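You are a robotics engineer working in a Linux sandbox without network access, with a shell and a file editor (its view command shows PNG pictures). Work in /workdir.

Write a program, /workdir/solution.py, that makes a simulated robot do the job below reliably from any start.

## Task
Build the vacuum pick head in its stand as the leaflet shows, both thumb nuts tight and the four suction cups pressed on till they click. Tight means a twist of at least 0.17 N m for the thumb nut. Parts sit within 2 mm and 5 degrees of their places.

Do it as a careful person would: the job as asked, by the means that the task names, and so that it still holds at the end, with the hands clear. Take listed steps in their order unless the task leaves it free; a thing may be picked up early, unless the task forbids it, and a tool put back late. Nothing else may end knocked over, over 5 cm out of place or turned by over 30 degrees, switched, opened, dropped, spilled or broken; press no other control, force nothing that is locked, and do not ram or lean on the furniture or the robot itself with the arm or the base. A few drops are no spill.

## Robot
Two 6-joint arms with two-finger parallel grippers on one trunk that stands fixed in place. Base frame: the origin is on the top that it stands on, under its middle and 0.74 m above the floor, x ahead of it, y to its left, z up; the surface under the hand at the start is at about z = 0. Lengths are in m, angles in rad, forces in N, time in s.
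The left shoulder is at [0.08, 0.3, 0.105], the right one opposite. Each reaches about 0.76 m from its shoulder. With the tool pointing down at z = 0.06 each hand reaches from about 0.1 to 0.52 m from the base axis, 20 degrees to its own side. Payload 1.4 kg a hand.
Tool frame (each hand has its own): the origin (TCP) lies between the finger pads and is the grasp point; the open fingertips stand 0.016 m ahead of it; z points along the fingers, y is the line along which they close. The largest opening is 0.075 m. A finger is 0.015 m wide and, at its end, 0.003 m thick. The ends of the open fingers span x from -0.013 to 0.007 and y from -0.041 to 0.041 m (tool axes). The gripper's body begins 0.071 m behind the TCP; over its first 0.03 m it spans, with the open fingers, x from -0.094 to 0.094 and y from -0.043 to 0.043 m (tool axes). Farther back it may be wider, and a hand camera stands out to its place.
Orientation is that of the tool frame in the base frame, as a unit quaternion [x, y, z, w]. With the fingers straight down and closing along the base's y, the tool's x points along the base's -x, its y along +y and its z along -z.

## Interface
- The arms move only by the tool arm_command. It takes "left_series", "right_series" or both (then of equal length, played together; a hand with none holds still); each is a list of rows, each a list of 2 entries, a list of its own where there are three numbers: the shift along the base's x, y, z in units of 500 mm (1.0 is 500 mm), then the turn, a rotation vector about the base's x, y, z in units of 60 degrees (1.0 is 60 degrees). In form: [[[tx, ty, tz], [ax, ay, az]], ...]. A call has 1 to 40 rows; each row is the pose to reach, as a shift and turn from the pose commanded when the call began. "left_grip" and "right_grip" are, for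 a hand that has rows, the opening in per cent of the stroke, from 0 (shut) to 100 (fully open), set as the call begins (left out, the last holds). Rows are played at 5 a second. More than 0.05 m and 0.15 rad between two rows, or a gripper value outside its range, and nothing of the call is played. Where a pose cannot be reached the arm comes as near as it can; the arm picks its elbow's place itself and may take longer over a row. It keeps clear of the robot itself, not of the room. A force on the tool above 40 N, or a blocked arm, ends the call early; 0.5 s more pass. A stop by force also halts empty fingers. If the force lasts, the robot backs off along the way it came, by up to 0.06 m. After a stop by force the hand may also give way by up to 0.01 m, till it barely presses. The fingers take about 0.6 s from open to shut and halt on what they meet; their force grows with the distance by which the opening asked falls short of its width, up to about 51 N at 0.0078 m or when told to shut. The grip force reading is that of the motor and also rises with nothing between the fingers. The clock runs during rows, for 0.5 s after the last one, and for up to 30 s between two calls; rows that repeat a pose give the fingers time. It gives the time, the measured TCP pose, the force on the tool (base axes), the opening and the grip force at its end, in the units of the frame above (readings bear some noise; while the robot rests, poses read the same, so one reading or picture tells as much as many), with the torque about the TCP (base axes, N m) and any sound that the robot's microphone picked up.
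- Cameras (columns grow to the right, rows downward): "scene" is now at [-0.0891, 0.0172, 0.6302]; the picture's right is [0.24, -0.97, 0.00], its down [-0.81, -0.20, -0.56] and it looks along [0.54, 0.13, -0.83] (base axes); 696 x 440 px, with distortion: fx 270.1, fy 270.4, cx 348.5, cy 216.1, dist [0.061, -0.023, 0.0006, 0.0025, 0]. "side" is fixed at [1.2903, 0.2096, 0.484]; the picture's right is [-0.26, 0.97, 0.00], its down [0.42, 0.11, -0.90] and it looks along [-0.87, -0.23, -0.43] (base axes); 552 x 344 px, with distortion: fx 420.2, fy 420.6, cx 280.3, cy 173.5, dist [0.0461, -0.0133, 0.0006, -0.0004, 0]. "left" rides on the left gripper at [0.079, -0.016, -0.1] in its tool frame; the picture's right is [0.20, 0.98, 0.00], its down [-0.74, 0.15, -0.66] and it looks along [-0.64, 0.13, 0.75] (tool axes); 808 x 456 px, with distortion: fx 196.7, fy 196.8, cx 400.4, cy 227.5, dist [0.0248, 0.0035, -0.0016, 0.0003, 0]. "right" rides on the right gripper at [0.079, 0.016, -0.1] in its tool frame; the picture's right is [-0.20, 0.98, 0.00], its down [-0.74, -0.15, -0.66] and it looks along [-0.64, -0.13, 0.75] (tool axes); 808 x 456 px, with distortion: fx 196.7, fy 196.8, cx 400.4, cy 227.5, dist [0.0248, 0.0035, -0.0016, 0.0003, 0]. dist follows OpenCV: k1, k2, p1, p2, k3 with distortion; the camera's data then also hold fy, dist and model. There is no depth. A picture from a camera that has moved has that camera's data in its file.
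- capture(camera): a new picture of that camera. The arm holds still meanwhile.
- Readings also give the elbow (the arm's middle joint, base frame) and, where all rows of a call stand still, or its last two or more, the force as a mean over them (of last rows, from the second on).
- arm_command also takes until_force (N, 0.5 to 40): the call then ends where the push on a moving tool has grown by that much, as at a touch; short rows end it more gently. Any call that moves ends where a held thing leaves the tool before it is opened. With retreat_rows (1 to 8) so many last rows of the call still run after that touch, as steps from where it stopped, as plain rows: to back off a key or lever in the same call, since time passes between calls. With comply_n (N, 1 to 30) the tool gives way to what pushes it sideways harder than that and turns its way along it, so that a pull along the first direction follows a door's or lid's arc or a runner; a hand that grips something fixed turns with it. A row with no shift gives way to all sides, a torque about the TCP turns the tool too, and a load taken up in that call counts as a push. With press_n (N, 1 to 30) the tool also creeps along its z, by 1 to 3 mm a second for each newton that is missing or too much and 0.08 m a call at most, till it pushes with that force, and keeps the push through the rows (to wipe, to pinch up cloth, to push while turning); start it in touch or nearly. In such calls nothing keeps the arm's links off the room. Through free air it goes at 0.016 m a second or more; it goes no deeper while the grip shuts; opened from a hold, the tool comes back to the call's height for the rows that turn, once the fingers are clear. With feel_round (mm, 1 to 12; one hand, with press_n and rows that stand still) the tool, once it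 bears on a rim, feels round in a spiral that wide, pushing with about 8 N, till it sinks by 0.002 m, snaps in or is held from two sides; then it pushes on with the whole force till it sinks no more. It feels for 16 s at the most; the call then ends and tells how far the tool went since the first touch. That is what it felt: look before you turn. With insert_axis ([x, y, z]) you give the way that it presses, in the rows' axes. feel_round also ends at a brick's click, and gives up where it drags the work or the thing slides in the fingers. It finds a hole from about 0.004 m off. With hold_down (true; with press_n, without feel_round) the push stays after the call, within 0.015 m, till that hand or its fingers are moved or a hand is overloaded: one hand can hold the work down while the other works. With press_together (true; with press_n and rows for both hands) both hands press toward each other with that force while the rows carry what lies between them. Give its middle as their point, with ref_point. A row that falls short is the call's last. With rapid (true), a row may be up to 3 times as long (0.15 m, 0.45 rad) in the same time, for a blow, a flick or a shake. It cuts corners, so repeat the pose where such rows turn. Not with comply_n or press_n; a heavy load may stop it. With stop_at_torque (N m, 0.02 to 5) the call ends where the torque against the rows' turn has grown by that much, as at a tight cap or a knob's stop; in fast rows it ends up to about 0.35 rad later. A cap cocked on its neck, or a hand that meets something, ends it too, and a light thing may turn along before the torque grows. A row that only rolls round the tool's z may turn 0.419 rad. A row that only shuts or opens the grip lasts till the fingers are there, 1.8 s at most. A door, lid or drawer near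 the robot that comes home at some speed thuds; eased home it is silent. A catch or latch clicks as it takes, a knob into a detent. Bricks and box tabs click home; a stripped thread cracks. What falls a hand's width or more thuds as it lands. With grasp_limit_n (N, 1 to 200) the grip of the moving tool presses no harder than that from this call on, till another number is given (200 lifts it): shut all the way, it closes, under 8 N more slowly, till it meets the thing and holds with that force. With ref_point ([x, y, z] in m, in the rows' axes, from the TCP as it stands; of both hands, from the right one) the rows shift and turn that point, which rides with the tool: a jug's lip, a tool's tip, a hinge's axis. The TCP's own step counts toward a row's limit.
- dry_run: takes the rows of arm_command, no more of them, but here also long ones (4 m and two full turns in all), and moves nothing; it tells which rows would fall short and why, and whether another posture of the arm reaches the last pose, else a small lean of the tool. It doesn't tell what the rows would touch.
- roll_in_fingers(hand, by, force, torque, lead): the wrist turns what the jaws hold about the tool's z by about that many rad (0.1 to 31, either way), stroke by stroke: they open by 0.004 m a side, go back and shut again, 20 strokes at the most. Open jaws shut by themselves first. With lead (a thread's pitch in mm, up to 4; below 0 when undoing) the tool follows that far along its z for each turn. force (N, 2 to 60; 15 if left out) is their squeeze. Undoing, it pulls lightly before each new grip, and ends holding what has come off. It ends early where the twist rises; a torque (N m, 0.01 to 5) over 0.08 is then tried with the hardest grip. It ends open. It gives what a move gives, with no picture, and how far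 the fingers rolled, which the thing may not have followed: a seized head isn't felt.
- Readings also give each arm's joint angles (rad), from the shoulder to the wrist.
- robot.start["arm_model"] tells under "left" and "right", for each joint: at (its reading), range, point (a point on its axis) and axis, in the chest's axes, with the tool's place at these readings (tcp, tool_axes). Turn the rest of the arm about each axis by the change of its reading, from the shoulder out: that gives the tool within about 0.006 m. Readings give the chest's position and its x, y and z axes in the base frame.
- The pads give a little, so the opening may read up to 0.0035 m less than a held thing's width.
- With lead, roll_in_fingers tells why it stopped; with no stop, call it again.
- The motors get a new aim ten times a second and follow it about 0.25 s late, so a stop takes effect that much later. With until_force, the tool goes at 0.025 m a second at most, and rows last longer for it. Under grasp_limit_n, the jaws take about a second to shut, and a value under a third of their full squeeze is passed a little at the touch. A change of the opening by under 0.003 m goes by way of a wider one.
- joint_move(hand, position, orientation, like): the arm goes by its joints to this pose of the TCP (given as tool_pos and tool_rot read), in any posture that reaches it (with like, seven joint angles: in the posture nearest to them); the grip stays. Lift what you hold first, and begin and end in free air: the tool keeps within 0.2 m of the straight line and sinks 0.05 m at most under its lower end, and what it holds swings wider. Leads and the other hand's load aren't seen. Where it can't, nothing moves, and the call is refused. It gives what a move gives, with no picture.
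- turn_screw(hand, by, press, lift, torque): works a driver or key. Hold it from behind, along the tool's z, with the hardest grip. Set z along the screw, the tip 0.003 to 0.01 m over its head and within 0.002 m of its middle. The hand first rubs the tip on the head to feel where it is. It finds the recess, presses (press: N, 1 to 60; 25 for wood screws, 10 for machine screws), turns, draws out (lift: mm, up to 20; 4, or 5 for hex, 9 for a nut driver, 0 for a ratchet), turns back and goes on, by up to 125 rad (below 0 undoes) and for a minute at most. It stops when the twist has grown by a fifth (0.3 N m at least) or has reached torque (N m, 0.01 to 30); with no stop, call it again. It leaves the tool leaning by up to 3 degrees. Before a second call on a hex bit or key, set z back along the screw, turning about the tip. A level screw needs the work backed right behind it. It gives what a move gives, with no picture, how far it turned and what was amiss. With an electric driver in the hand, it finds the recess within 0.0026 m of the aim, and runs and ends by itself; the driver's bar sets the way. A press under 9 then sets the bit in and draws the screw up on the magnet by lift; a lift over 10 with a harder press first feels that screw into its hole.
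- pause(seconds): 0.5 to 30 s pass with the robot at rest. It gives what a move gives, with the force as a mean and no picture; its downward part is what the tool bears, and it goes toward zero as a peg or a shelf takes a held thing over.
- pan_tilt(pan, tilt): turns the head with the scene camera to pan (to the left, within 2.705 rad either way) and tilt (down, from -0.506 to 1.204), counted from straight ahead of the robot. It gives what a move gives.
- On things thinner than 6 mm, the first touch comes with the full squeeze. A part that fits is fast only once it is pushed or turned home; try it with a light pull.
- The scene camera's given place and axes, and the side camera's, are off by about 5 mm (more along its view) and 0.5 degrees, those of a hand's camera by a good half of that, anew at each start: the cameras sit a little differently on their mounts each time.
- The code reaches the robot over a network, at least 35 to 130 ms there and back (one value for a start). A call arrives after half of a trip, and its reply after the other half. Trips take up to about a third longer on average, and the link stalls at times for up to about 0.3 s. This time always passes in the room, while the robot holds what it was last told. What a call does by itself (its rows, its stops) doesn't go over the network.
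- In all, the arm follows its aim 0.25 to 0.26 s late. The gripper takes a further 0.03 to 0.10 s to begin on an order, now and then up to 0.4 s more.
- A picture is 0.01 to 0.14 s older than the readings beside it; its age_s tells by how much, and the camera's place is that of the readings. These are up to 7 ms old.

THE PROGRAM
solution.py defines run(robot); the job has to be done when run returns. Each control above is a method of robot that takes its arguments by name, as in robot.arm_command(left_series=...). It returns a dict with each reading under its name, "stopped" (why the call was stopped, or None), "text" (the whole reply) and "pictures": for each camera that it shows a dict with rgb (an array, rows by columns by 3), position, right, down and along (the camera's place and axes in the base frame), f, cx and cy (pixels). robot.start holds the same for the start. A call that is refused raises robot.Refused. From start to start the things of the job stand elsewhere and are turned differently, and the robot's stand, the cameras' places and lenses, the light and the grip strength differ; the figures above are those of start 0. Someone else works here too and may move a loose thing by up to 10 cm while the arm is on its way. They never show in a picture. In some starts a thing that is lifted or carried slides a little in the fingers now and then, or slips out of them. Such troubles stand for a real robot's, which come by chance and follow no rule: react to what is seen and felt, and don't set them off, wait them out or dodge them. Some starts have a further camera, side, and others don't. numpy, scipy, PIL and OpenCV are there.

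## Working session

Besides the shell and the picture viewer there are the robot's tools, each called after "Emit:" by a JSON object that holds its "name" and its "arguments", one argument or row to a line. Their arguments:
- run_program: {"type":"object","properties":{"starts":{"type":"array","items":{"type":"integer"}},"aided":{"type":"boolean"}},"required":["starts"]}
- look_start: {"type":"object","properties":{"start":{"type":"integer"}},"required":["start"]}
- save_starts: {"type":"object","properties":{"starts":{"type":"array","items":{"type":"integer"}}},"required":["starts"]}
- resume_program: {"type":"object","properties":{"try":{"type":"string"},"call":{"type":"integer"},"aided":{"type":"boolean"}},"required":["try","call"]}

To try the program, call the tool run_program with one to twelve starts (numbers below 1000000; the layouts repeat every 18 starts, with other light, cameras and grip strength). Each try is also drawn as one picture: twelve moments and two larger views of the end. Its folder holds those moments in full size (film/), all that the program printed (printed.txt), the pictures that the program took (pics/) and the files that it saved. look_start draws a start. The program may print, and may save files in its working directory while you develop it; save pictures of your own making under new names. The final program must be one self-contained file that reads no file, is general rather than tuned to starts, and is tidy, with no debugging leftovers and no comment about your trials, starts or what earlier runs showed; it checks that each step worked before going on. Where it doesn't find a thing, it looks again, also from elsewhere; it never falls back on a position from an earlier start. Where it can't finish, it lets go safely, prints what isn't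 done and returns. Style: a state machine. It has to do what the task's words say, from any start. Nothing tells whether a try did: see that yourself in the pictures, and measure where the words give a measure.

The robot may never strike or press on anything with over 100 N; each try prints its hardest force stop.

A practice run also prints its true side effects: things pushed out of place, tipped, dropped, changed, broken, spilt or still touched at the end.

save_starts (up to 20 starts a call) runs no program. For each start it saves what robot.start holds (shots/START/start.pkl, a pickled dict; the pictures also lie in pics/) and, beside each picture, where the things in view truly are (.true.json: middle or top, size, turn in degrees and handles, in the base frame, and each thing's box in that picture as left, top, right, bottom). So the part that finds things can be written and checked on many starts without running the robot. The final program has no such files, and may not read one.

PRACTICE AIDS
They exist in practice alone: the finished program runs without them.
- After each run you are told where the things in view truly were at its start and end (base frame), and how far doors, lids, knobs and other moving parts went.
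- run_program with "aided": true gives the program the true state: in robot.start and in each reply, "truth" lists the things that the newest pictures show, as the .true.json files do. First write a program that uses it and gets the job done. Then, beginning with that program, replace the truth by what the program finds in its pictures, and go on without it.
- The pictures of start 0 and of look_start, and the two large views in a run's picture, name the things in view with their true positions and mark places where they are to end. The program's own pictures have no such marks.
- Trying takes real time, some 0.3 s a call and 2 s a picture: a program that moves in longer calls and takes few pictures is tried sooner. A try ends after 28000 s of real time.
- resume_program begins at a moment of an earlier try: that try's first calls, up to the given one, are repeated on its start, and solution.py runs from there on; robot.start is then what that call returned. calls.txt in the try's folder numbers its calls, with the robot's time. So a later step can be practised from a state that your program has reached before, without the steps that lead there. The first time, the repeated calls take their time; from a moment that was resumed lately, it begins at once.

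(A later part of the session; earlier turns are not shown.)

```bash
cd /workdir/dev; cat p_job.py
```

```text
# ---------------------------------------------------------------- the job

SEARCH_ORDER = ("leaflet", "stand", "plate rest", "board", "block", "bar rest", "nut", "nut")
NEEDED = {"bar": 1, "stem": 4, "plate": 1, "nut": 2, "cup": 4}
GRIP = {"bar": 200, "plate": 200, "stem": 30, "cup": 25, "nut": 30}                 # newtons
ENTRY = {"bar": 10, "plate": 42, "stem": SPIGOT, "cup": 10, "nut": 7}               # how high over its seat a part first meets it
HOME = {"bar": 4, "plate": 4, "stem": 5, "cup": 7, "nut": 3}                        # and under what height it is in
LEADING = {"bar": [(-90, 0, 0), (90, 0, 0)], "plate": [(-60, 0, 0), (60, 0, 0)],    # the points of it that have to line up
           "stem": [(0, 0, -SPIGOT)], "cup": [(0, 0, 0)], "nut": [(0, 0, 0)]}
PLAY = {"bar": 1.6, "plate": 1.4, "stem": 1.1, "cup": 1.4, "nut": 1.1}                # how far off it still finds its way in
PLATE_TOP = BAR_HEIGHT + FLANGE + PLATE_HEIGHT
TIGHT = 0.26                # N m, with a margin over what the task asks for
MOST_TROUBLES = 9           # at any one step


class Seat:
    """A place for a part on another thing, or on the table."""

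    def __init__(self, parent, local):
        self.parent, self.local = parent, local
        self.final = parent is not None and parent.root().kind == "stand"

    def pose(self):
        return self.local if self.parent is None else self.parent.pose() @ self.local

    def turned(self):
        return Seat(self.parent, self.local @ pose(rot_z(np.pi)))


class Job:
    """The state machine: each state is a method that returns the name of the next."""

    def __init__(self, robot):
        self.world = World(robot)
        self.seated, self.run_down, self.tight, self.shifted, self.troubles = [], [], [], [], 0
        self.hand = self.part = self.carry = self.hold = self.source = self.seat = self.heading = self.strokes = None
        self.spot, self.pushes, self.scouted = np.zeros(3), [], []

    def step(self, state):
        try:
            return getattr(self, state)()
        except (Trouble, self.world.robot.Refused) as trouble:
            print(f"{state}: {trouble}")
            self.troubles += 1
            return "recover" if self.troubles <= MOST_TROUBLES else "give_up"

    def advance(self, done):
        """Notes that a step has been done with the present part."""
        done.append(self.part)
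        self.troubles = 0
        for hand in self.world.hands.values():
            hand.shunned = []

    # Finding the things.

    def prepare(self):
        world = self.world
        for hand in world.hands.values():
            hand.calibrate(world.view(hand.side))
        for hand in world.hands.values():
            hand.take_command()
            fold(hand, np.r_[hand.q[0], PARKED["right"][1:]])
        fold(world.hands["left"], PARKED["left"])
        world.call("pan_tilt", pan=0.15, tilt=1.03)
        return "survey"

    def overviews(self):
        """Pictures of the table: by the head, and then by each hand from on high."""
        world = self.world
        for hand in world.hands.values():
            park(hand)
        yield world.overview()
        for hand, posture in product(world.hands.values(), LOOKOUTS):
            with suppress(Trouble):
                park(world.other(hand))
                travel(hand, posture, STROKE)
                yield world.overview(hand)

    def cover(self, overview, root):
        for thing in self.world.things:
            if thing.root() is root:
                overview.cover(thing.shape, thing.pose())

    def find(self, overview, kind, thing):
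        """Seeks a thing of this kind, which is new or else may have been moved; says whether it was found."""
        world = self.world
        loads = LOADS[kind] if thing is None else [(load.kind, load.pose_on_parent()) for load in world.loads(thing)]
        sure, T = overview.find(kind, loads, None if thing is None or kind == "nut" else thing.pose())
        print(" ", kind, round(sure, 2), T[:2, 3], round(yaw_of(T) / DEG))
        if sure < SURE:
            return False
        if thing is None:
            thing = world.add(kind, None, T, np.zeros(6))
            for load, local in loads:
                world.add(load, thing, local, spread_of(0.3, 0.3 * (load not in ROUND), 0, 0))
        thing.put(None, T, spread_of(4, 1.0 * (kind != "nut"), 0, 0))
        world.belief.tie(thing.slot, overview.slots, overview.slopes(T, world.belief.x))
        self.cover(overview, thing)
        return True

    def survey(self):
        """Finds whatever is still needed and hasn't been found, or may have been moved."""
        world, sought = self.world, []
        for k, kind in enumerate(SEARCH_ORDER):
            thing = (world.all(kind) + [None, None])[SEARCH_ORDER[:k].count(kind)]
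            if thing is None or thing.root().kind not in ("stand", "leaflet") and (kind == "nut" or world.loads(thing)):
                sought.append((kind, thing))
        for overview in self.overviews():
            for thing in world.things:
                if thing.parent is None and (thing.kind, thing) not in sought:
                    self.cover(overview, thing)
            sought = [(kind, thing) for kind, thing in sought if not self.find(overview, kind, thing)]
            if not sought:
                return "choose"
        if any(thing is None for _, thing in sought):
            raise Trouble("not found: " + ", ".join(kind for kind, _ in sought))
        return "choose"

    def scout(self):
        """Takes the hand's measure of the stand, before the hand has to pass close by it."""
        hand, stand = self.hand, self.world.one("stand")
        point, room = stand.pose()[:3, 3], Room(hand, parked=True)
        for back in (0, 0.1, 0.2):
            postures = [hand.joints_to(pose(tool_axes(heading, pitch * DEG), point + height * UP - back * rot_z(heading)[:, 0]), 0.04)
                        for heading in headings_at(hand, point, 30)[3:6] for pitch, height in product((10, 25, 40), (0.13, 0.16))]
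            postures = [q for q in postures if q is not None and room.risk(q, STROKE) < 2]
            if postures:
                break
        park(self.world.other(hand))
        travel(hand, min(postures, key=lambda q: strain_of(q) + room.risk(q, STROKE), default=None))
        self.see(stand, doubt=12)
        self.scouted.append(hand)
        return "choose"

    # Deciding what comes next.

    def done(self, kind):
        return [part for part in self.seated if part.kind == kind]

    def free_places(self, kind, places, height):
        """The seats along the bar that have no such part yet, the farthest from the robot first."""
        bar = self.world.one("bar")
        seats = [Seat(bar, place(x, height)) for x in places]
        seats = [s for s in seats if all(norm((part.pose() - s.pose())[:2, 3]) > 0.01 for part in self.done(kind))]
        return sorted(seats, key=lambda seat: -norm(seat.pose()[:2, 3] - (0, -0.1)))

    def choose(self):
        """The leaflet's order; the plate rocks on the stems, so both nuts are run down before either is tightened."""
        world, nuts, self.hand = self.world, self.done("nut"), None
        if not self.done("bar"):
            return self.plan("bar", Seat(world.one("stand"), place(0, POCKET_FLOOR)))
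        if len(self.done("stem")) < 4:
            return self.plan("stem", self.free_places("stem", HOLES, BAR_HEIGHT)[0])
        if not self.done("plate"):
            return self.plan("plate", Seat(world.one("bar"), place(0, BAR_HEIGHT + FLANGE)))
        waiting = [nut for nut in nuts if nut not in self.run_down]
        if not waiting and len(nuts) < 2:
            return self.plan("nut", self.free_places("nut", STUDS, PLATE_TOP + THREAD_START)[-1])
        if len(self.tight) < 2:
            self.part = (waiting or [nut for nut in nuts if nut not in self.tight])[-1]
            return "reach_nut"
        if len(self.done("cup")) < 4:
            return self.plan("cup", self.free_places("cup", HOLES, BAR_HEIGHT + STEM_BODY)[0])
        return "finish"

    def plan(self, kind, seat):
        """Picks the part of this kind that is easiest to carry to the seat; one that lies askew on the stand goes first."""
        goals = [seat.pose()] if kind in ROUND else [seat.pose(), seat.turned().pose()]
        parts, carries = [part for part in self.world.all(kind) if part not in self.seated], []
        for part in [part for part in parts if part.root().kind == "stand"] or parts:
            if all(carry.cost > 3 for carry in carries):
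                carries.append(Carry(self.world, part, goals))
                if kind not in ROUND and part.root().kind.endswith("rest") and part not in self.shifted and carries[0].cost > 5:
                    carries.append(Shift(self.world, part, goals, carries[0].cost))
        carry = min(carries, key=lambda c: c.cost, default=None)
        if carry is not None and kind in ("nut", "cup") and carry.cost > 5 and carry.part not in self.shifted:
            relay = Relay(self.world, carry.part, goals, carry.cost)
            if relay.cost < carry.cost:
                carry, seat = relay, Seat(None, relay.stop)
        if carry is None or carry.cost == np.inf:
            raise Trouble(f"no hand can carry the {kind}")
        self.carry, self.hand, self.part, self.seat = carry, carry.hand, carry.part, seat
        g = carry.grasp
        print("carry", kind, carry.hand.side, round(carry.cost, 2), (g.at / MM).round(), round(g.pitch / DEG), round(g.cost, 1), g.square, type(carry).__name__, round(carries[0].cost, 1))
        return "approach" if self.hand in self.scouted else "scout"

    # Taking a part.

    def see(self, *things, doubt=4):
        if not self.world.look(self.hand, *things, doubt=doubt, hanging=True):
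            raise Trouble(f"the {things[0].kind} isn't where it was thought to be")

    def line_up(self, thing, goal, points, tolerance):
        """Looks and corrects till these points of the tool are at their places at the goal."""
        hand = self.hand
        for _ in range(3):
            self.see(thing)
            near = hand.off(goal(), points) < 2.5 * tolerance
            if hand.settle(goal(), points, tolerance, 3) and near:
                return
        if hand.off(goal(), points) > tolerance + 0.0015:
            raise Trouble("the hand doesn't come to its place")

    def pinch(self, width, force, rows=4):
        self.hand.grip(0, force, rows)
        if not width - 0.005 < self.hand.width < width + 0.004:
            raise Trouble("the fingers don't hold the part as they should")

    def approach(self):
        world, hand, part, carry = self.world, self.hand, self.part, self.carry
        grasp, lift, opening = carry.grasp, LIFT[part.kind], carry.grasp.width + SPARE_OPENING
        park(world.other(hand))
        high = hand.joints_to(carry.tool(0.065), 0.04)
        clear = high is not None and Room(hand).risk(high, opening) < 1.5
        travel(hand, high if clear else hand.joints_to(carry.tool(lift)), opening)
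        if part.root().kind != "stand":
            part.root().doubt(2)
        self.see(part, doubt=12)
        if clear:
            hand.move(carry.tool(lift - 0.003), 0.06)
            self.see(part)
        hand.settle(carry.tool(lift - 0.006), [grasp.tip], 0.002, 2)
        hand.move(carry.tool(0.001))
        self.line_up(part, carry.tool, [grasp.tip], 0.0012)
        return "shift" if isinstance(carry, Shift) else "take"

    def drag(self, tool, force):
        """Moves the hand to this pose, with a force for the friction of what it moves along."""
        hand = self.hand
        way = (tool - hand.pose())[:3, 3] * (1, 1, 0)
        hand.move(tool, 0.02, learn=False, effort=force * (way / norm(way) + 0.5 * UP * (hand.width < self.carry.pinch.width + 0.004))
                  @ hand.slopes(self.carry.pinch.tip)[:3])

    def shift(self):
        """Turns the part with the open fingers, then pinches its end and draws it nearer."""
        hand, part, shift, rest = self.hand, self.part, self.carry, self.part.parent
        self.shifted.append(part)
        if not np.allclose(shift.turned, part.local):
            self.drag(shift.pinch.tool(rest.pose() @ shift.turned), 0.2 * WEIGHTS[part.kind])
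        self.pinch(shift.pinch.width, 20)
        self.drag(shift.pinch.tool(rest.pose() @ shift.drawn), 0.4 * WEIGHTS[part.kind])
        hand.relax()
        hand.grip(shift.pinch.width + SPARE_OPENING)
        local = inverse(rest.pose()) @ hand.pose() @ inverse(shift.pinch.tool(pose()))
        part.put(rest, flat_pose(*local[:2, 3], yaw_of(local), part.local[2, 3]), spread_of(4, 3, 0, 0))
        rest.doubt(3)
        hand.move(shift.pinch.above(hand.pose(), LIFT[part.kind], True))
        self.see(part, rest, doubt=12)
        return "choose"

    def take(self):
        hand, part, grasp = self.hand, self.part, self.carry.grasp
        self.pinch(grasp.width, GRIP[part.kind])
        self.world.look(hand, part, doubt=0)
        if part.root().kind != "stand":
            self.source = Seat(part.parent, part.pose_on_parent())
        self.attach()
        clear = part.pose()[2, 3] + LIFT[part.kind]
        hand.move(grasp.above(hand.pose(), LIFT[part.kind], True))
        part.doubt(0.5)
        self.see(part)
        if part.pose()[2, 3] < clear - 0.008:
            hand.rise(clear - part.pose()[2, 3])
            self.see(part)
        return "bring"

    def attach(self):
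        """The part now goes with the hand; the pads have drawn it to their middle and, lying flat, squared it."""
        hand, part, grasp = self.hand, self.part, self.carry.grasp
        local = inverse(hand.pose()) @ part.pose()
        across = np.array([0, 1.0, 0]) - local[1, 2] * local[:3, 2] if part.kind in ROUND else local[:3, 1] * np.sign(local[1, 1])
        R = rot_of(np.cross(across / norm(across), (0, 1, 0)) * grasp.square) @ local[:3, :3]
        part.put(hand, pose(R, apply(local, grasp.at) * (1, 0, 1) - R @ grasp.at), spread_of(1.5, 4) * (not grasp.square))
        part.doubt(1, 1.0)
        hand.held, hand.weight, self.hold = part, WEIGHTS[part.kind], Hold(grasp, part)

    # Putting it in its seat.

    def goal(self, height=0.0):
        """The tool's pose that has the held part so high over its seat."""
        return shifted(self.hold.tool(self.seat.pose(), self.heading), self.spot + height * UP)

    def points(self):
        return apply(self.part.pose_on_parent(), np.array(LEADING[self.part.kind]) * MM)

    def heights(self):
        return self.hand.miss(self.goal(), self.points())[:, 2]

    def bring(self):
        hand, part, seat = self.hand, self.part, self.seat
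        poses = [seat.pose()] if part.kind in ROUND else [seat.pose(), seat.turned().pose()]
        cost, best, self.heading = Station(hand, part, poses, False).best(self.hold)
        if cost == np.inf:
            raise Trouble(f"the {part.kind} can't be brought to its seat as it is held")
        self.seat, self.spot = seat if best is poses[0] else seat.turned(), np.zeros(3)
        if seat.final and part.kind not in ROUND:
            self.peek()
        travel(hand, hand.joints_to(self.goal(HOVER[part.kind])))
        part.doubt(0.5)
        if seat.final and seat.parent.kind == "bar":
            seat.parent.doubt(0.4)
        self.see(part, *[seat.parent.root()] if seat.parent else ())
        hand.settle(self.goal(HOVER[part.kind] - 0.004), self.points(), 0.006, 2)
        hand.move(self.goal(ENTRY[part.kind] * MM + 0.007))
        self.see(part)
        return "insert"

    def peek(self):
        """Looks at the stand from beside the seat, since from right above it a long part hides most of it."""
        hand, above = self.hand, self.goal(HOVER[self.part.kind] + 0.012)
        room, load = Room(hand), hand.load()
        tools = [turned_about(shifted(above, side * aside * above[:3, 1]), self.seat.pose()[:3, 3], turn)
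                 for side, (aside, turn) in product((-1, 1), ((0.045, 0), (0.02, 0.4), (0.02, -0.4)))]
        postures = [q for q in (hand.joints_to(tool, 0.04) for tool in tools) if q is not None and room.gaps(q, hand.width, load).min() > 0.012]
        if postures:
            travel(hand, min(postures, key=lambda q: strain_of(q) + room.risk(q, hand.width)))
            self.part.doubt(0.5)
            self.see(self.part, self.seat.parent.root())

    def next_spot(self, tries):
        """Where to try, off the seat's seen place: the likeliest spot after tries that have borne on its rim at these readings.

        The camera judges least well along its line of sight."""
        hand, points, size = self.hand, self.points(), PLAY[self.part.kind] * MM
        grid = np.mgrid[-5:5.1:0.25, -5:5.1:0.25, :1].reshape(3, -1).T * size
        own = grid @ rot_z(heading_of(hand.pose())) / size
        odds = sum(share * np.exp(-0.5 * np.sum((own / spread) ** 2, axis=1)) for share, spread in ((1, 1.4), (0.15, (3.5, 1.6, 1))))

        def catch(spot):
            return np.exp(-(np.linalg.norm((grid - spot)[:, :2], axis=1) / size) ** 4)

        for readings in tries:
            spots = [(apply(hand.pose_at(q), points) - apply(self.goal(), points)).mean(0) + self.spot for q in readings]
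            odds *= 1 - 0.85 * np.max([catch(spot) for spot in spots], axis=0)
        return max(grid, key=lambda spot: catch(spot) @ odds)

    def insert(self):
        hand, entry, tries, self.world.heard = self.hand, ENTRY[self.part.kind] * MM, [], ""
        for _ in range(8):
            hand.nudge(self.goal(entry + 0.004), self.points())
            self.line_up(self.part, lambda: self.goal(entry + 0.003), self.points(), 0.9 * PLAY[self.part.kind] * MM)
            self.pushes = []
            if self.lower():
                return "press" if self.part.kind == "cup" and self.seat.final else "release"
            lowest = min(height for height, _ in self.pushes)
            tries.append([q for height, q in self.pushes if height < lowest + 0.002])
            hand.move(self.goal(entry + 0.007))
            self.part.doubt(0.7)
            self.see(self.part)
            self.spot = self.next_spot(tries)
            print("  spot", (self.spot / MM).round(1))
        raise Trouble(f"the {self.part.kind} doesn't go into its seat")

    def clicked(self):
        return self.part.kind == "cup" and "snap" in self.world.heard

    def push(self, force, step=0.004, stir=0.0):
        """One step down with this force behind it, after stirring the part round so wide a circle; gives how far it sank."""
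        hand, before, middle = self.hand, self.heights().mean(), self.points().mean(0)
        path = [turned_about(shifted(self.goal(before - 0.002), stir * rot_z(a)[:, 0]), self.seat.pose()[:3, 3],
                             stir / 0.12 * np.sin(2 * a) * (self.part.kind not in ROUND))
                for a in np.linspace(0, 2 * np.pi, 13) if stir]
        path = [hand.joints_to(T, 0.0) for T in path + [self.goal(before - step)]]
        if any(q is None for q in path):
            raise Trouble("a pose is out of reach")
        hand.follow(path, hold=1, learn=False, effort=-force * hand.slopes(middle)[2])
        self.pushes.append((self.heights().mean(), hand.q + hand.slack))
        print("   push", force, stir, (self.heights() / MM).round(1))
        return before - self.heights().mean()

    def sink(self, rim, home):
        """Lets the part down till it stops; where it catches, pushes harder, and under the rim also stirs it."""
        caught = 0
        for _ in range(40):
            stir = min(caught - 1.5, 3.5) * MM if caught > 2 else 0.0
            sank = self.push(2 * min(caught, 2), 0.006 if self.part.kind == "plate" else 0.004, stir)
            caught = caught + 1 if sank < 0.001 else min(caught, 1) if sank > 0.003 else caught
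            top = self.heights().max()
            if self.clicked() or caught > (1 if top < home - 0.001 else 6 if top < rim else 2):
                return

    def lower(self):
        """Says whether the part could be let down into its seat."""
        rim, home = (ENTRY[self.part.kind] - 3) * MM, (HOME[self.part.kind] if self.seat.final else 3) * MM
        for _ in range(2):
            self.sink(rim, home)
            self.part.doubt(0.5)
            self.world.look(self.hand, self.part)
            print("  depth", (self.heights() / MM).round(1))
            if self.clicked() or not home <= self.heights().max() < rim:
                break
        return self.clicked() or self.heights().max() < home

    def press(self):
        for force, stir in ((5, 0), (8, 0), (11, 0), (11, 0.001), (14, 0), (17, 0), (20, 0)):
            if not self.clicked():
                self.push(force, 0.002, stir)
        if not self.clicked():
            raise Trouble("the cup doesn't click")
        return "release"

    def open_up(self):
        hand = self.hand
        hand.weight = 0.0
        hand.relax()
        hand.grip(hand.width + SPARE_OPENING)
        hand.held = None

    def release(self):
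        world, hand, part, seat = self.world, self.hand, self.part, self.seat
        self.open_up()
        part.put(seat.parent, seat.local, spread_of(1.0, 0.5, 1.5, 1))
        world.look(hand, part, doubt=0)
        hand.rise(HOVER[part.kind])
        self.see(part, doubt=0)
        error = world.belief.x[part.slot]
        print("seated", part.kind, error * 1000)
        if seat.final:
            points = np.array(LEADING[part.kind]) * MM
            rise = (apply(small_pose(error), points) - points)[:, 2]
            if not self.clicked() and (np.abs(rise).max() > 0.004 or norm(error[3:5]) > 8 * DEG):
                raise Trouble(f"the {part.kind} hasn't stayed in its seat")
            play = flat_pose(error[0], error[1], error[5]) if part.kind == "bar" else pose()
            part.put(seat.parent, seat.local @ play, spread_of(0.4, 0.15, 0.6 if part.kind == "nut" else 0.1, 0.1))
            self.advance(self.seated)
        elif isinstance(self.carry, Relay):
            self.shifted.append(part)
        return "choose"

    # Turning the nuts.

    def clearance(self):
        """How high the nut stands over the plate."""
        return self.part.pose_on_parent()[2, 3] - PLATE_TOP * MM

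    def reach_nut(self):
        world, nut = self.world, self.part
        strokes = self.strokes = Strokes(world, nut, shifted(nut.pose(), -self.clearance() * UP))
        hand = self.hand = strokes.hand
        print("strokes", hand.side, round(strokes.grasp.pitch / DEG), round(strokes.first / DEG), round(strokes.last / DEG), round(strokes.easiest / DEG))
        park(world.other(hand))
        travel(hand, hand.joints_to(strokes.tool(strokes.easiest, 0.022)), NUT_OPENING)
        self.see(nut, doubt=0)
        hand.settle(strokes.tool(strokes.easiest, 0.018), [strokes.grasp.tip], 0.002, 2)
        hand.move(strokes.tool(strokes.easiest, 0.001))
        self.line_up(nut, lambda: strokes.tool(strokes.easiest), [strokes.grasp.tip], 0.0015)
        return "tighten" if nut in self.run_down else "screw"

    def swing_to(self, heading):
        """Takes the open fingers round the nut."""
        hand, strokes = self.hand, self.strokes
        if not hand.aim_known:
            hand.grip(NUT_OPENING, 200, 1)
            hand.take_command()
        hand.follow([hand.q + hand.slack] * 2 + strokes.path(heading, lift=strokes.lift), hold=1, width=NUT_OPENING, grasp_limit_n=200)
        hand.settle(strokes.tool(heading), [strokes.grasp.tip], 0.0025, 2, 1)

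    def stroke(self, angle, force, pace, torque):
        """Grips the nut and turns it by this angle at most; says whether it turned without that torque against it."""
        hand, nut, strokes = self.hand, self.part, self.strokes
        self.swing_to(min(strokes.first, max(strokes.last + angle, strokes.easiest + angle / 2)))
        self.pinch(0.024, force, 2 + force // 20)
        start = strokes.heading()
        free = hand.follow(strokes.path(max(start - angle, strokes.last), pace, THREAD_LEAD * MM), hold=2, learn=False, stop_at_torque=torque)
        sunk = THREAD_LEAD * MM * (start - strokes.heading()) / (2 * np.pi)
        nut.local = shifted(nut.local, -min(sunk, max(self.clearance(), 0)) * UP)
        self.world.belief.loosen(nut.slot[2:3], [0.06 * MM])
        print("   stroke", free, round((start - strokes.heading()) / DEG), round(self.clearance() / MM, 2), force)
        return free

    def screw(self):
        """Runs the nut down till it is just clear of the plate."""
        turned, turns, stops = 0.0, 0.0, 0
        while stops < 4 and turns < 10:
            angle = (self.clearance() - 0.0008) / (THREAD_LEAD * MM) * 2 * np.pi
            if angle < 0.5 or stops > 1 and self.clearance() < 0.002:
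                self.advance(self.run_down)
                return "tighten" if len(self.run_down) == 2 else "leave_nut"
            stops = 0 if self.stroke(angle, 20, 0.125, 0.13) else stops + 1
            turned += min(angle, self.strokes.first - self.strokes.last)
            if stops or turned > min(5.0, angle - 0.5):
                self.see(self.part, doubt=0)
                turns, turned = turns + turned / (2 * np.pi), 0.0
        raise Trouble("the nut doesn't go down")

    def tighten(self):
        """Turns the nut slowly in a firm grip till it stands against the torque twice running."""
        stops = 0
        for _ in range(30):
            stops = 0 if self.stroke(60 * DEG, 42, 0.035, TIGHT) else stops + 1
            if stops == 2:
                return "leave_nut"
        raise Trouble("the nut doesn't get tight")

    def leave_nut(self):
        hand, strokes = self.hand, self.strokes
        hand.relax()
        self.swing_to(strokes.easiest)
        hand.move(strokes.tool(strokes.easiest, 0.022))
        self.see(self.part, doubt=0)
        print("nut at", round(self.clearance() / MM, 2))
        if len(self.run_down) == 2:
            if self.clearance() > 0.002:
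                raise Trouble("the nut has stopped short of the plate")
            self.advance(self.tight)
        return "choose"

    # When something has gone wrong.

    def recover(self):
        """Gets the hand clear and goes on from where that leaves the job."""
        hand, part = self.hand, self.part
        if hand is None:
            return "survey"
        if not hand.aim_known:
            hand.take_command()
        if hand.bound_for is not None:
            hand.shunned.append(hand.bound_for)
        if hand.held is None:
            return "withdraw"
        if hand.width < 0.6 * self.hold.width - 0.002:
            return "miss"
        if self.seat.final and self.clicked():
            return "release"
        if hand.pose()[2, 3] < 0.17:
            hand.rise(HOVER[part.kind])
        part.doubt(2)
        self.see(part, doubt=8)
        if self.troubles % 3 == 0:
            self.seat = self.source
        return "bring"

    def withdraw(self):
        hand = self.hand
        hand.relax()
        hand.grip(max(hand.width, NUT_OPENING if self.part.kind in ROUND else 0.05))
        if hand.pose()[2, 3] < 0.15:
            hand.rise(0.04)
        self.hand = None
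        return "survey"

    def miss(self):
        """The part has left the fingers."""
        hand, part = self.hand, self.part
        hand.held, hand.weight = None, 0.0
        part.put(self.source.parent, self.source.local, spread_of(3, 2, 0, 0))
        hand.grip(self.hold.width + SPARE_OPENING)
        self.world.look(hand, part, doubt=12)
        self.world.view("scene")
        return "withdraw"

    def give_up(self):
        """Sets down what is held and says what isn't done."""
        hand = self.hand
        if hand is not None and hand.held is not None:
            with suppress(Trouble, self.world.robot.Refused):
                for _ in range(40):
                    height = hand.pose()[2, 3]
                    hand.move(shifted(hand.pose(), -0.008 * UP), learn=False)
                    if height - hand.pose()[2, 3] < 0.002:
                        break
            with suppress(Trouble, self.world.robot.Refused):
                self.open_up()
                hand.rise(0.04)
        left = [f"{count - len(self.done(kind))} {kind} to fit" for kind, count in NEEDED.items() if len(self.done(kind)) < count]
        print("Not done:", ", ".join(left + [f"{2 - len(self.tight)} nut to tighten"] * (len(self.tight) < 2)))
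        return "finish"

    def finish(self):
        for hand in self.world.hands.values():
            with suppress(Trouble, self.world.robot.Refused):
                park(hand)
        return None


def run(robot):
    job, state = Job(robot), "prepare"
    while state:
        state = job.step(state)
```

```bash
cd /workdir/dev; cat p_hand.py p_plan.py
```

```text
# ---------------------------------------------------------------- moving a hand

OFFSET_SPREAD = np.array([0.012, 0.012, 0.012, 0.03, 0.035, 0.06])      # of the motors' zeros
WANDER_SPREAD = np.array([0.0015, 0.0013, 0.0013, 0.004, 0.0025, 0.0025])   # of what changes with the posture
BACKLASH = np.array([0.002, 0, 0, 0, 0.002, 0.0025])
STIFFNESS = np.array([80.0, 80, 80, 10, 10, 10])
FRICTION = np.array([0.0048, 0.0055, 0.003, 0.0085, 0.0117, 0.0107])    # as the lag that overcomes it
LOADED_FRICTION = np.array([0.0017, 0.0017, 0.0018, 0.007, 0.007, 0.007])     # the same, for each N m
SCATTER = np.array([0.002, 0.003, 0.0045, 0.0035, 0.002, 0.002])        # of where a joint comes to rest
WIDEST_LEAD = 0.07          # an arm that rests much farther than this from its aim counts as blocked
JOINT_SETS = [np.flatnonzero(bits) for bits in np.mgrid[(slice(2),) * 6].reshape(6, -1).T[1:]]


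class Trouble(Exception):
    """A step that didn't work."""


class Lag:
    """What has been learnt of each soft joint's bias and friction, beyond their usual values."""

    def __init__(self):
        self.state = np.zeros((6, 2))
        self.cov = np.tile(np.diag([0.003, 0.002]) ** 2, (6, 1, 1))

    def fade(self, keep):
        self.state *= keep
        self.cov = keep ** 2 * self.cov + (1 - keep ** 2) * Lag().cov

    def learn(self, joint, direction, miss):
        row, cov = np.array([1, direction]), self.cov[joint]
        gain = cov @ row / (row @ cov @ row + SCATTER[joint] ** 2)
        self.state[joint] = np.clip(self.state[joint] + gain * np.clip(miss, -0.012, 0.012), (-0.02, -0.006), (0.02, 0.008))
        self.cov[joint] = cov - np.outer(gain, row @ cov)


class Hand:
    """One arm: where it truly is, and moves that make up for its soft joints."""

    def __init__(self, world, side):
        self.world, self.side, belief = world, side, world.belief
        self.foot_slot = belief.add(spread_of(3, 0.1, 2, 0.9))
        self.offset_slot, self.wander_slot = belief.add(OFFSET_SPREAD), belief.add(WANDER_SPREAD)
        self.mount_slot = belief.add(spread_of(2.3, 0.25))
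        self.slots = np.r_[self.foot_slot, self.offset_slot, self.wander_slot, self.mount_slot]
        self.nominal_mount = camera_mount(side)
        self.q, self.slack = np.delete(world.reply[side + "_joint angles"], 2), np.zeros(6)
        self.aim, self.aim_known, self.lag = self.q.copy(), False, Lag()
        self.held, self.weight, self.bound_for, self.shunned = None, 0.0, None, []
        self.read(world.reply)

    # Where it is.

    def read(self, reply):
        self.width, self.force = reply[self.side + "_width"], np.array(reply[self.side + "_contact_force"])
        self.moment = np.array(reply[self.side + "_moment"])
        q = np.delete(reply[self.side + "_joint angles"], 2)
        J = jacobian(self.side, q)[:3]
        miss = reply[self.side + "_tool_pos"] - forward(self.side, q)[:3, 3]
        self.set_joints(q + J.T @ np.linalg.solve(J @ J.T + 0.01 * np.eye(3), miss))

    def read_camera(self, view):
        q = joints_for(self.side, view.told @ inverse(self.nominal_mount), -0.1)
        if q is not None and np.abs(q - self.q).max() < 0.05:
            self.set_joints(q)

    def set_joints(self, q):
        step, belief = np.abs(q - self.q).max(), self.world.belief
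        self.slack = np.clip(self.slack - (q - self.q), -BACKLASH, BACKLASH)
        belief.fade(self.wander_slot, np.exp(-step / 0.1), WANDER_SPREAD)
        belief.loosen(self.offset_slot, 0.3 * WANDER_SPREAD * np.sqrt(step))
        self.lag.fade(np.exp(-step / 1.5))
        self.q = q

    def errors(self, x):
        x = self.world.belief.x if x is None else x
        base = pose(p=base_of(self.side))
        return base @ small_pose(x[self.foot_slot]) @ inverse(base), x[self.offset_slot] + x[self.wander_slot]

    def pose(self, x=None):
        foot, offsets = self.errors(x)
        return foot @ forward(self.side, self.q + self.slack + offsets)

    def pose_at(self, q):
        foot, offsets = self.errors(None)
        return foot @ forward(self.side, q + offsets)

    def joints_to(self, T, margin=0.02):
        """The readings at which the tool truly has this pose, or None."""
        foot, offsets = self.errors(None)
        q = joints_for(self.side, inverse(foot) @ T, margin - 0.1)
        if q is None or (q - offsets < LOW + margin).any() or (q - offsets > HIGH - margin).any() or q[2] < 0.3 + 2 * margin:
            return None
        return q - offsets

    def mount(self, x=None):
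        return self.nominal_mount @ small_pose((self.world.belief.x if x is None else x)[self.mount_slot])

    def camera(self):
        return self.pose() @ self.mount()

    def load(self):
        """Balls that fill what the hand holds, in the tool's frame."""
        return None if self.held is None else moved_balls(self.held.pose_on_parent(), self.held.balls())

    def calibrate(self, view):
        """Finds how the camera sits on the gripper from the outline of the open fingers."""
        belief = self.world.belief
        fit = Fit(view, [gripper_shape(self.width)], lambda x: [inverse(self.mount(x))], belief.x, belief.cov,
                  active=self.mount_slot)
        if fit.support()[0] > 0.7:
            belief.x, belief.cov = fit.x, fit.cov
        return fit.support()[0] > 0.7

    def slopes(self, point, q=None):
        """How a point of the tool shifts, and the tool turns, with each joint."""
        q = (self.q if q is None else q) + self.errors(None)[1]
        J, lever = jacobian(self.side, q), forward(self.side, q)[:3, :3] @ point
        return np.vstack([J[:3] + np.cross(J[3:].T, lever).T, J[3:]])

    def miss(self, T, points):
        """How far these points of the tool are from where they would be at pose T."""
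        return apply(self.pose(), points) - apply(T, points)

    # How it moves.

    def leads(self, q, effort=None):
        """How far each aim must lead its joint to bear the load and give an effort, and to overcome friction."""
        torques = np.zeros(6) if effort is None else effort.copy()
        if self.weight:
            torques += self.weight * self.slopes(self.held.pose_on_parent()[:3, 3], q)[2]
        friction = FRICTION + LOADED_FRICTION * np.abs(torques + own_torques(self.side, q))
        return torques / STIFFNESS + self.lag.state[:, 0], friction + self.lag.state[:, 1]

    def take_command(self):
        """Makes the pose that the arm is commanded to known exactly."""
        T = forward(self.side, self.aim)
        with suppress(self.world.robot.Refused):
            self.world.call("joint_move", hand=self.side, position=T[:3, 3].tolist(),
                            orientation=Rotation.from_matrix(T[:3, :3]).as_quat().tolist(), like=np.insert(self.aim, 2, 0).tolist())
            self.aim_known = True

    def rows(self, aims):
        start = forward(self.side, self.aim)
        steps = [difference(forward(self.side, aim), start) for aim in aims]
        return [[(s[:3] / 0.5).tolist(), (s[3:] / (60 * DEG)).tolist()] for s in steps]

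    def send(self, aims, width=None, **options):
        """Plays these aims of the joints as rows; says whether to their end, and not to the torque asked for or a little short."""
        fine, last = [], self.aim
        for aim in aims:
            aim = np.clip(aim, LOW + 0.005, HIGH - 0.005)
            aim[2] = max(aim[2], 0.27)
            step = difference(forward(self.side, aim), forward(self.side, last))
            count = int(max(norm(step[:3]) / 0.042, norm(step[3:]) / 0.14)) + 1
            fine += list(np.linspace(last, aim, count + 1)[1:])
            last = aim
        if width is not None:
            options[self.side + "_grip"] = float(np.clip(100 * width / STROKE, 0, 100))
        for first in range(0, len(fine), 40):
            options[self.side + "_series"] = self.rows(fine[first:first + 40])
            reply = self.world.call("arm_command", **options)
            self.aim = fine[first:first + 40][-1]
            if reply["stopped"] or "out of reach" in reply["text"]:
                short = norm(difference(forward(self.side, fine[-1]), forward(self.side, self.q))[:3])
                self.aim, self.aim_known = self.q + self.leads(self.q)[0], False
                if "torque grew" in reply["text"]:
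                    return False
                if reply["stopped"] or short > 0.01 or "stop_at_torque" in options:
                    raise Trouble(reply["stopped"] or "the arm can't get there")
                self.take_command()
                return False
        return True

    def follow(self, path, hold=2, learn=True, effort=None, **options):
        """Leads the joints along a path of readings, each aim ahead of its joint by the friction."""
        start, last, aims = self.q, self.q + self.slack, []
        bias, friction = self.leads(self.q, effort)
        direction = np.clip((self.aim - self.q - bias) / friction, -0.8, 0.8)
        travel, slack = np.zeros(6), self.slack
        for q in path:
            step = q - last
            direction = np.clip(direction + step / 0.0005, -1, 1)
            travel = np.where(step * travel >= 0, travel + step, step)
            slack = np.clip(slack - step, -BACKLASH, BACKLASH)
            bias, friction = self.leads(q, effort)
            aims.append(q - slack + bias + friction * direction)
            last = q
        rests = aims[-1:] * hold
        if norm(difference(forward(self.side, aims[-1]), forward(self.side, last))[:3]) > WIDEST_LEAD:
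            rests = [aims[-1], aims[-1] - 1.3 * friction * direction * (direction * bias > 0)]
        if not self.send(aims + rests, **options):
            return False
        for j in np.flatnonzero(np.abs(travel) > 0.0015) if learn else ():
            side = np.sign(travel[j])
            miss = aims[-1][j] - self.q[j] - bias[j] - friction[j] * side
            if (self.q[j] - start[j]) * side > 0.005 or miss * side > 0:
                self.lag.learn(j, side, miss)
        return True

    def line(self, T, speed=0.04):
        """Readings along the straight way to a true pose."""
        start = self.pose()
        way = difference(T, start)
        count = int(max(norm(way[:3]) / (0.2 * speed), norm(way[3:]) / 0.1)) + 1
        path = [self.joints_to(pose(rot_of(t * way[3:]) @ start[:3, :3], start[:3, 3] + t * way[:3]), 0.0)
                for t in np.linspace(0, 1, count + 1)[1:]]
        if any(q is None for q in path):
            raise Trouble("a pose is out of reach")
        return path

    def move(self, T, speed=0.04, **options):
        return self.follow(self.line(T, speed), **options)

    def rise(self, height):
        """Goes straight up by this height; where the tool can't keep its lean on the way, the lean gives."""
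        try:
            path = self.line(shifted(self.pose(), height * UP))
        except Trouble:
            step = np.linalg.pinv(self.slopes(np.zeros(3))[:3]) @ (height * UP)
            path = list(np.linspace(self.q, self.q + step, 7)[1:])
        self.follow(path)

    def nudge(self, T, points, height=0.4, lever=0.04, **options):
        """A short move towards pose T by just those joints that bring these points of the tool nearest to their places.

        An error in height counts by the given share, and one in angle as if at the lever's end."""
        weights = np.tile([1, 1, height], len(points)) / np.sqrt(len(points))
        slopes = [self.slopes(point) for point in points]
        A = np.vstack([weights[:, None] * np.vstack([J[:3] for J in slopes]), lever * slopes[0][3:]])
        wanted = np.r_[-weights * self.miss(T, points).ravel(), lever * difference(T, self.pose())[3:]]
        scatter, options_left = ((A * SCATTER) ** 2).sum(0), []
        for joints in JOINT_SETS:
            step = np.zeros(6)
            step[joints] = np.linalg.solve(A[:, joints].T @ A[:, joints] + 0.0003 * np.eye(len(joints)), A[:, joints].T @ wanted)
            options_left.append((norm(A @ step - wanted) ** 2 + 0.6 * scatter[joints].sum(), step))
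        step = min(options_left, key=lambda option: option[0])[1]
        return self.follow([self.q + self.slack + step], hold=1, **options)

    def off(self, T, points, height=0.4):
        return np.linalg.norm(self.miss(T, points) * (1, 1, height), axis=1).max()

    def settle(self, T, points, tolerance, tries=5, height=0.4):
        """Moves in free air till these points of the tool are within the tolerance of their places at pose T."""
        for _ in range(tries):
            if self.off(T, points, height) < tolerance:
                return True
            self.nudge(T, points, height)
        return self.off(T, points, height) < tolerance

    def relax(self):
        """Takes away whatever effort the arm makes."""
        self.follow([self.q + self.slack], hold=0, learn=False)

    def grip(self, width, force=200, rows=2):
        self.send([self.aim] * rows, width, grasp_limit_n=force)

# ---------------------------------------------------------------- clearances and ways

PARKED = {"left": np.array([-1.75, 0, 1.5, 1.3, np.pi / 2, 0]), "right": np.array([0, -0.7, 2.0, 1.3, np.pi / 2, 0])}
LOOKOUTS = [np.array([yaw, -0.35, 1.7, 1.48, np.pi / 2, 0]) for yaw in (0.1, 0.9)]
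WALL_BEHIND_STAND = 0.515


class Room:
    """What one hand has to keep clear of, with the other arm where it is or else parked."""

    def __init__(self, hand, but=(), parked=False):
        world = hand.world
        self.hand, other = hand, world.other(hand)
        self.solids = world.solids(but)
        self.fixed = np.vstack([MAST_BALLS, *arm_balls(other.side, PARKED[other.side] if parked else other.q, other.width)])
        self.foot, self.offsets = hand.errors(None)
        self.wall = None
        if world.one("leaflet") and world.one("stand"):
            stand = world.one("stand").pose()
            back = stand[:3, 1] * np.sign(stand[:3, 1] @ (world.one("leaflet").pose() - stand)[:3, 3])
            self.wall = np.r_[back, 1], back @ stand[:3, 3] + WALL_BEHIND_STAND

    def gaps_to_things(self, balls):
        gaps = balls[:, 2] - balls[:, 3]
        if self.wall:
            gaps = np.minimum(gaps, self.wall[1] - balls @ self.wall[0])
        for shape, back, size in self.solids:
            own = moved_balls(back, balls)
            near = np.linalg.norm(own[:, :3], axis=1) - own[:, 3] < size + 0.05
            if near.any():
                gaps[near] = np.minimum(gaps[near], shape.gaps(own[near]) - (0.025 if size > 0.2 else 0))
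        return gaps

    def gaps(self, q, width, load=None, sway=0.0):
        """At these readings, the clearance of the fingertips and of the rest from the things and from the robot, and the freedom.

        The gripper may sway by the given angle about its fingertips."""
        upper, fore, gripper = (moved_balls(self.foot, b) for b in arm_balls(self.hand.side, q + self.offsets, width))
        gripper[:, 3] += sway * np.linalg.norm(gripper[:, :3] - gripper[:2, :3].mean(0), axis=1)
        if load is not None:
            gripper = np.vstack([gripper, moved_balls(self.hand.pose_at(q), load)])
        moving = np.vstack([gripper, fore, upper[5:]])
        gaps = self.gaps_to_things(moving)
        own = min(gap_between(gripper, upper), gap_between(moving, self.fixed))
        return np.array([gaps[:FINGERTIP_BALLS].min(), gaps[FINGERTIP_BALLS:].min(), own, freedom(self.hand.side, q)])

    def risk(self, q, width, sway=0.0):
        """A cost for how narrow things are at these readings, and for postures like those that have failed."""
        tips, rest, own, free = self.gaps(q, width, sway=sway)
        if min(tips, rest, free) < 0.0005 or own < 0.008:
            return np.inf
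        failed = sum(5 * np.exp(-(norm(q - other) / 0.45) ** 2) for other in self.hand.shunned)
        return 0.002 / (tips + 0.001) + 0.008 / (rest + 0.003) + 4 * np.exp(-own / 0.015) + 4 * np.exp(-free / 0.009) + failed

    def way(self, start, goal, width, load=None):
        """Readings to pass on the way between two postures, or None."""
        ends = np.array([self.gaps(q, width, load) - 0.002 for q in (start, goal)])
        points = np.array([self.hand.pose_at(q)[:3, 3] for q in (start, goal)])
        rng = np.random.default_rng(1)

        def free(a, b, wanted):
            count = int(np.abs((b - a) * (1, 1, 1, 0.5, 0.4, 0.3)).max() / 0.02) + 2
            for q in rng.permutation(np.linspace(a, b, count)):
                away = np.maximum(np.linalg.norm(self.hand.pose_at(q)[:3, 3] - points, axis=1) - 0.01, 0)
                needed = np.minimum(wanted, (ends + np.outer(away, (0.25, 0.25, 0.1, 0.1))).min(0))
                if (self.gaps(q, width, load) < needed).any():
                    return False
            return True

        def raised(q, angle):
            return np.clip(q + angle * np.array([0, -1, 0, 0.3, 0, 0]), LOW + 0.05, HIGH - 0.05)

        def lifted(q, height):
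            above = self.hand.joints_to(shifted(self.hand.pose_at(q), height * UP), 0.03)
            return raised(q, 2.5 * height) if above is None else above

        routes = [[]] + [[up(start, a * size), up(goal, a * size)] for a in (1, 2, 4) for up, size in ((lifted, 0.03), (raised, 0.13))]
        for _ in range(100):
            middle = raised(start + rng.uniform(0, 1, 6) * (goal - start) + rng.normal(0, 0.25, 6), rng.uniform(0.1, 0.8))
            routes.append([lifted(start, rng.uniform(0, 0.1)), middle, lifted(goal, rng.uniform(0, 0.1))])
        for wanted in ((0.025, 0.025, 0.05, 0.035), (0.012, 0.012, 0.03, 0.02)):
            for route in routes:
                stops = [start, *route, goal]
                if all(free(a, b, wanted) for a, b in zip(stops, stops[1:])):
                    return stops[1:]
        return None


def travel(hand, goal, width=None, pace=0.11):
    """Takes the hand, with what it holds, to these readings by a free way."""
    if goal is None:
        raise Trouble("a pose is out of reach")
    if not hand.aim_known:
        hand.take_command()
    hand.bound_for = goal
    stops = Room(hand).way(hand.q, goal, max(hand.width, width or 0), hand.load())
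    if stops is None:
        raise Trouble("no free way")
    stops = np.array([hand.q, *stops])
    along = np.r_[0, np.cumsum(np.abs(np.diff(stops, axis=0) * (1.3, 1.3, 1.3, 0.9, 0.9, 0.9)).max(1) + 1e-9)]
    share = np.linspace(0, 1, int(1.25 * along[-1] / pace) + 3)[1:]
    eased = share - 0.15 * np.sin(2 * np.pi * share) * (np.abs(share - 0.5) / 0.5) ** 0.5 / 1.6
    path = np.column_stack([np.interp(eased * along[-1], along, column) for column in stops.T])
    hand.follow(list(path), hold=3, width=width)


def fold(hand, goal):
    """Takes the arm straight to a posture that is drawn in and high."""
    hand.follow(list(np.linspace(hand.q, goal, int(np.abs(goal - hand.q).max() / 0.1) + 2)[1:]), hold=3)


def park(hand):
    if np.abs(hand.q - PARKED[hand.side]).max() > 0.2:
        travel(hand, PARKED[hand.side])
```

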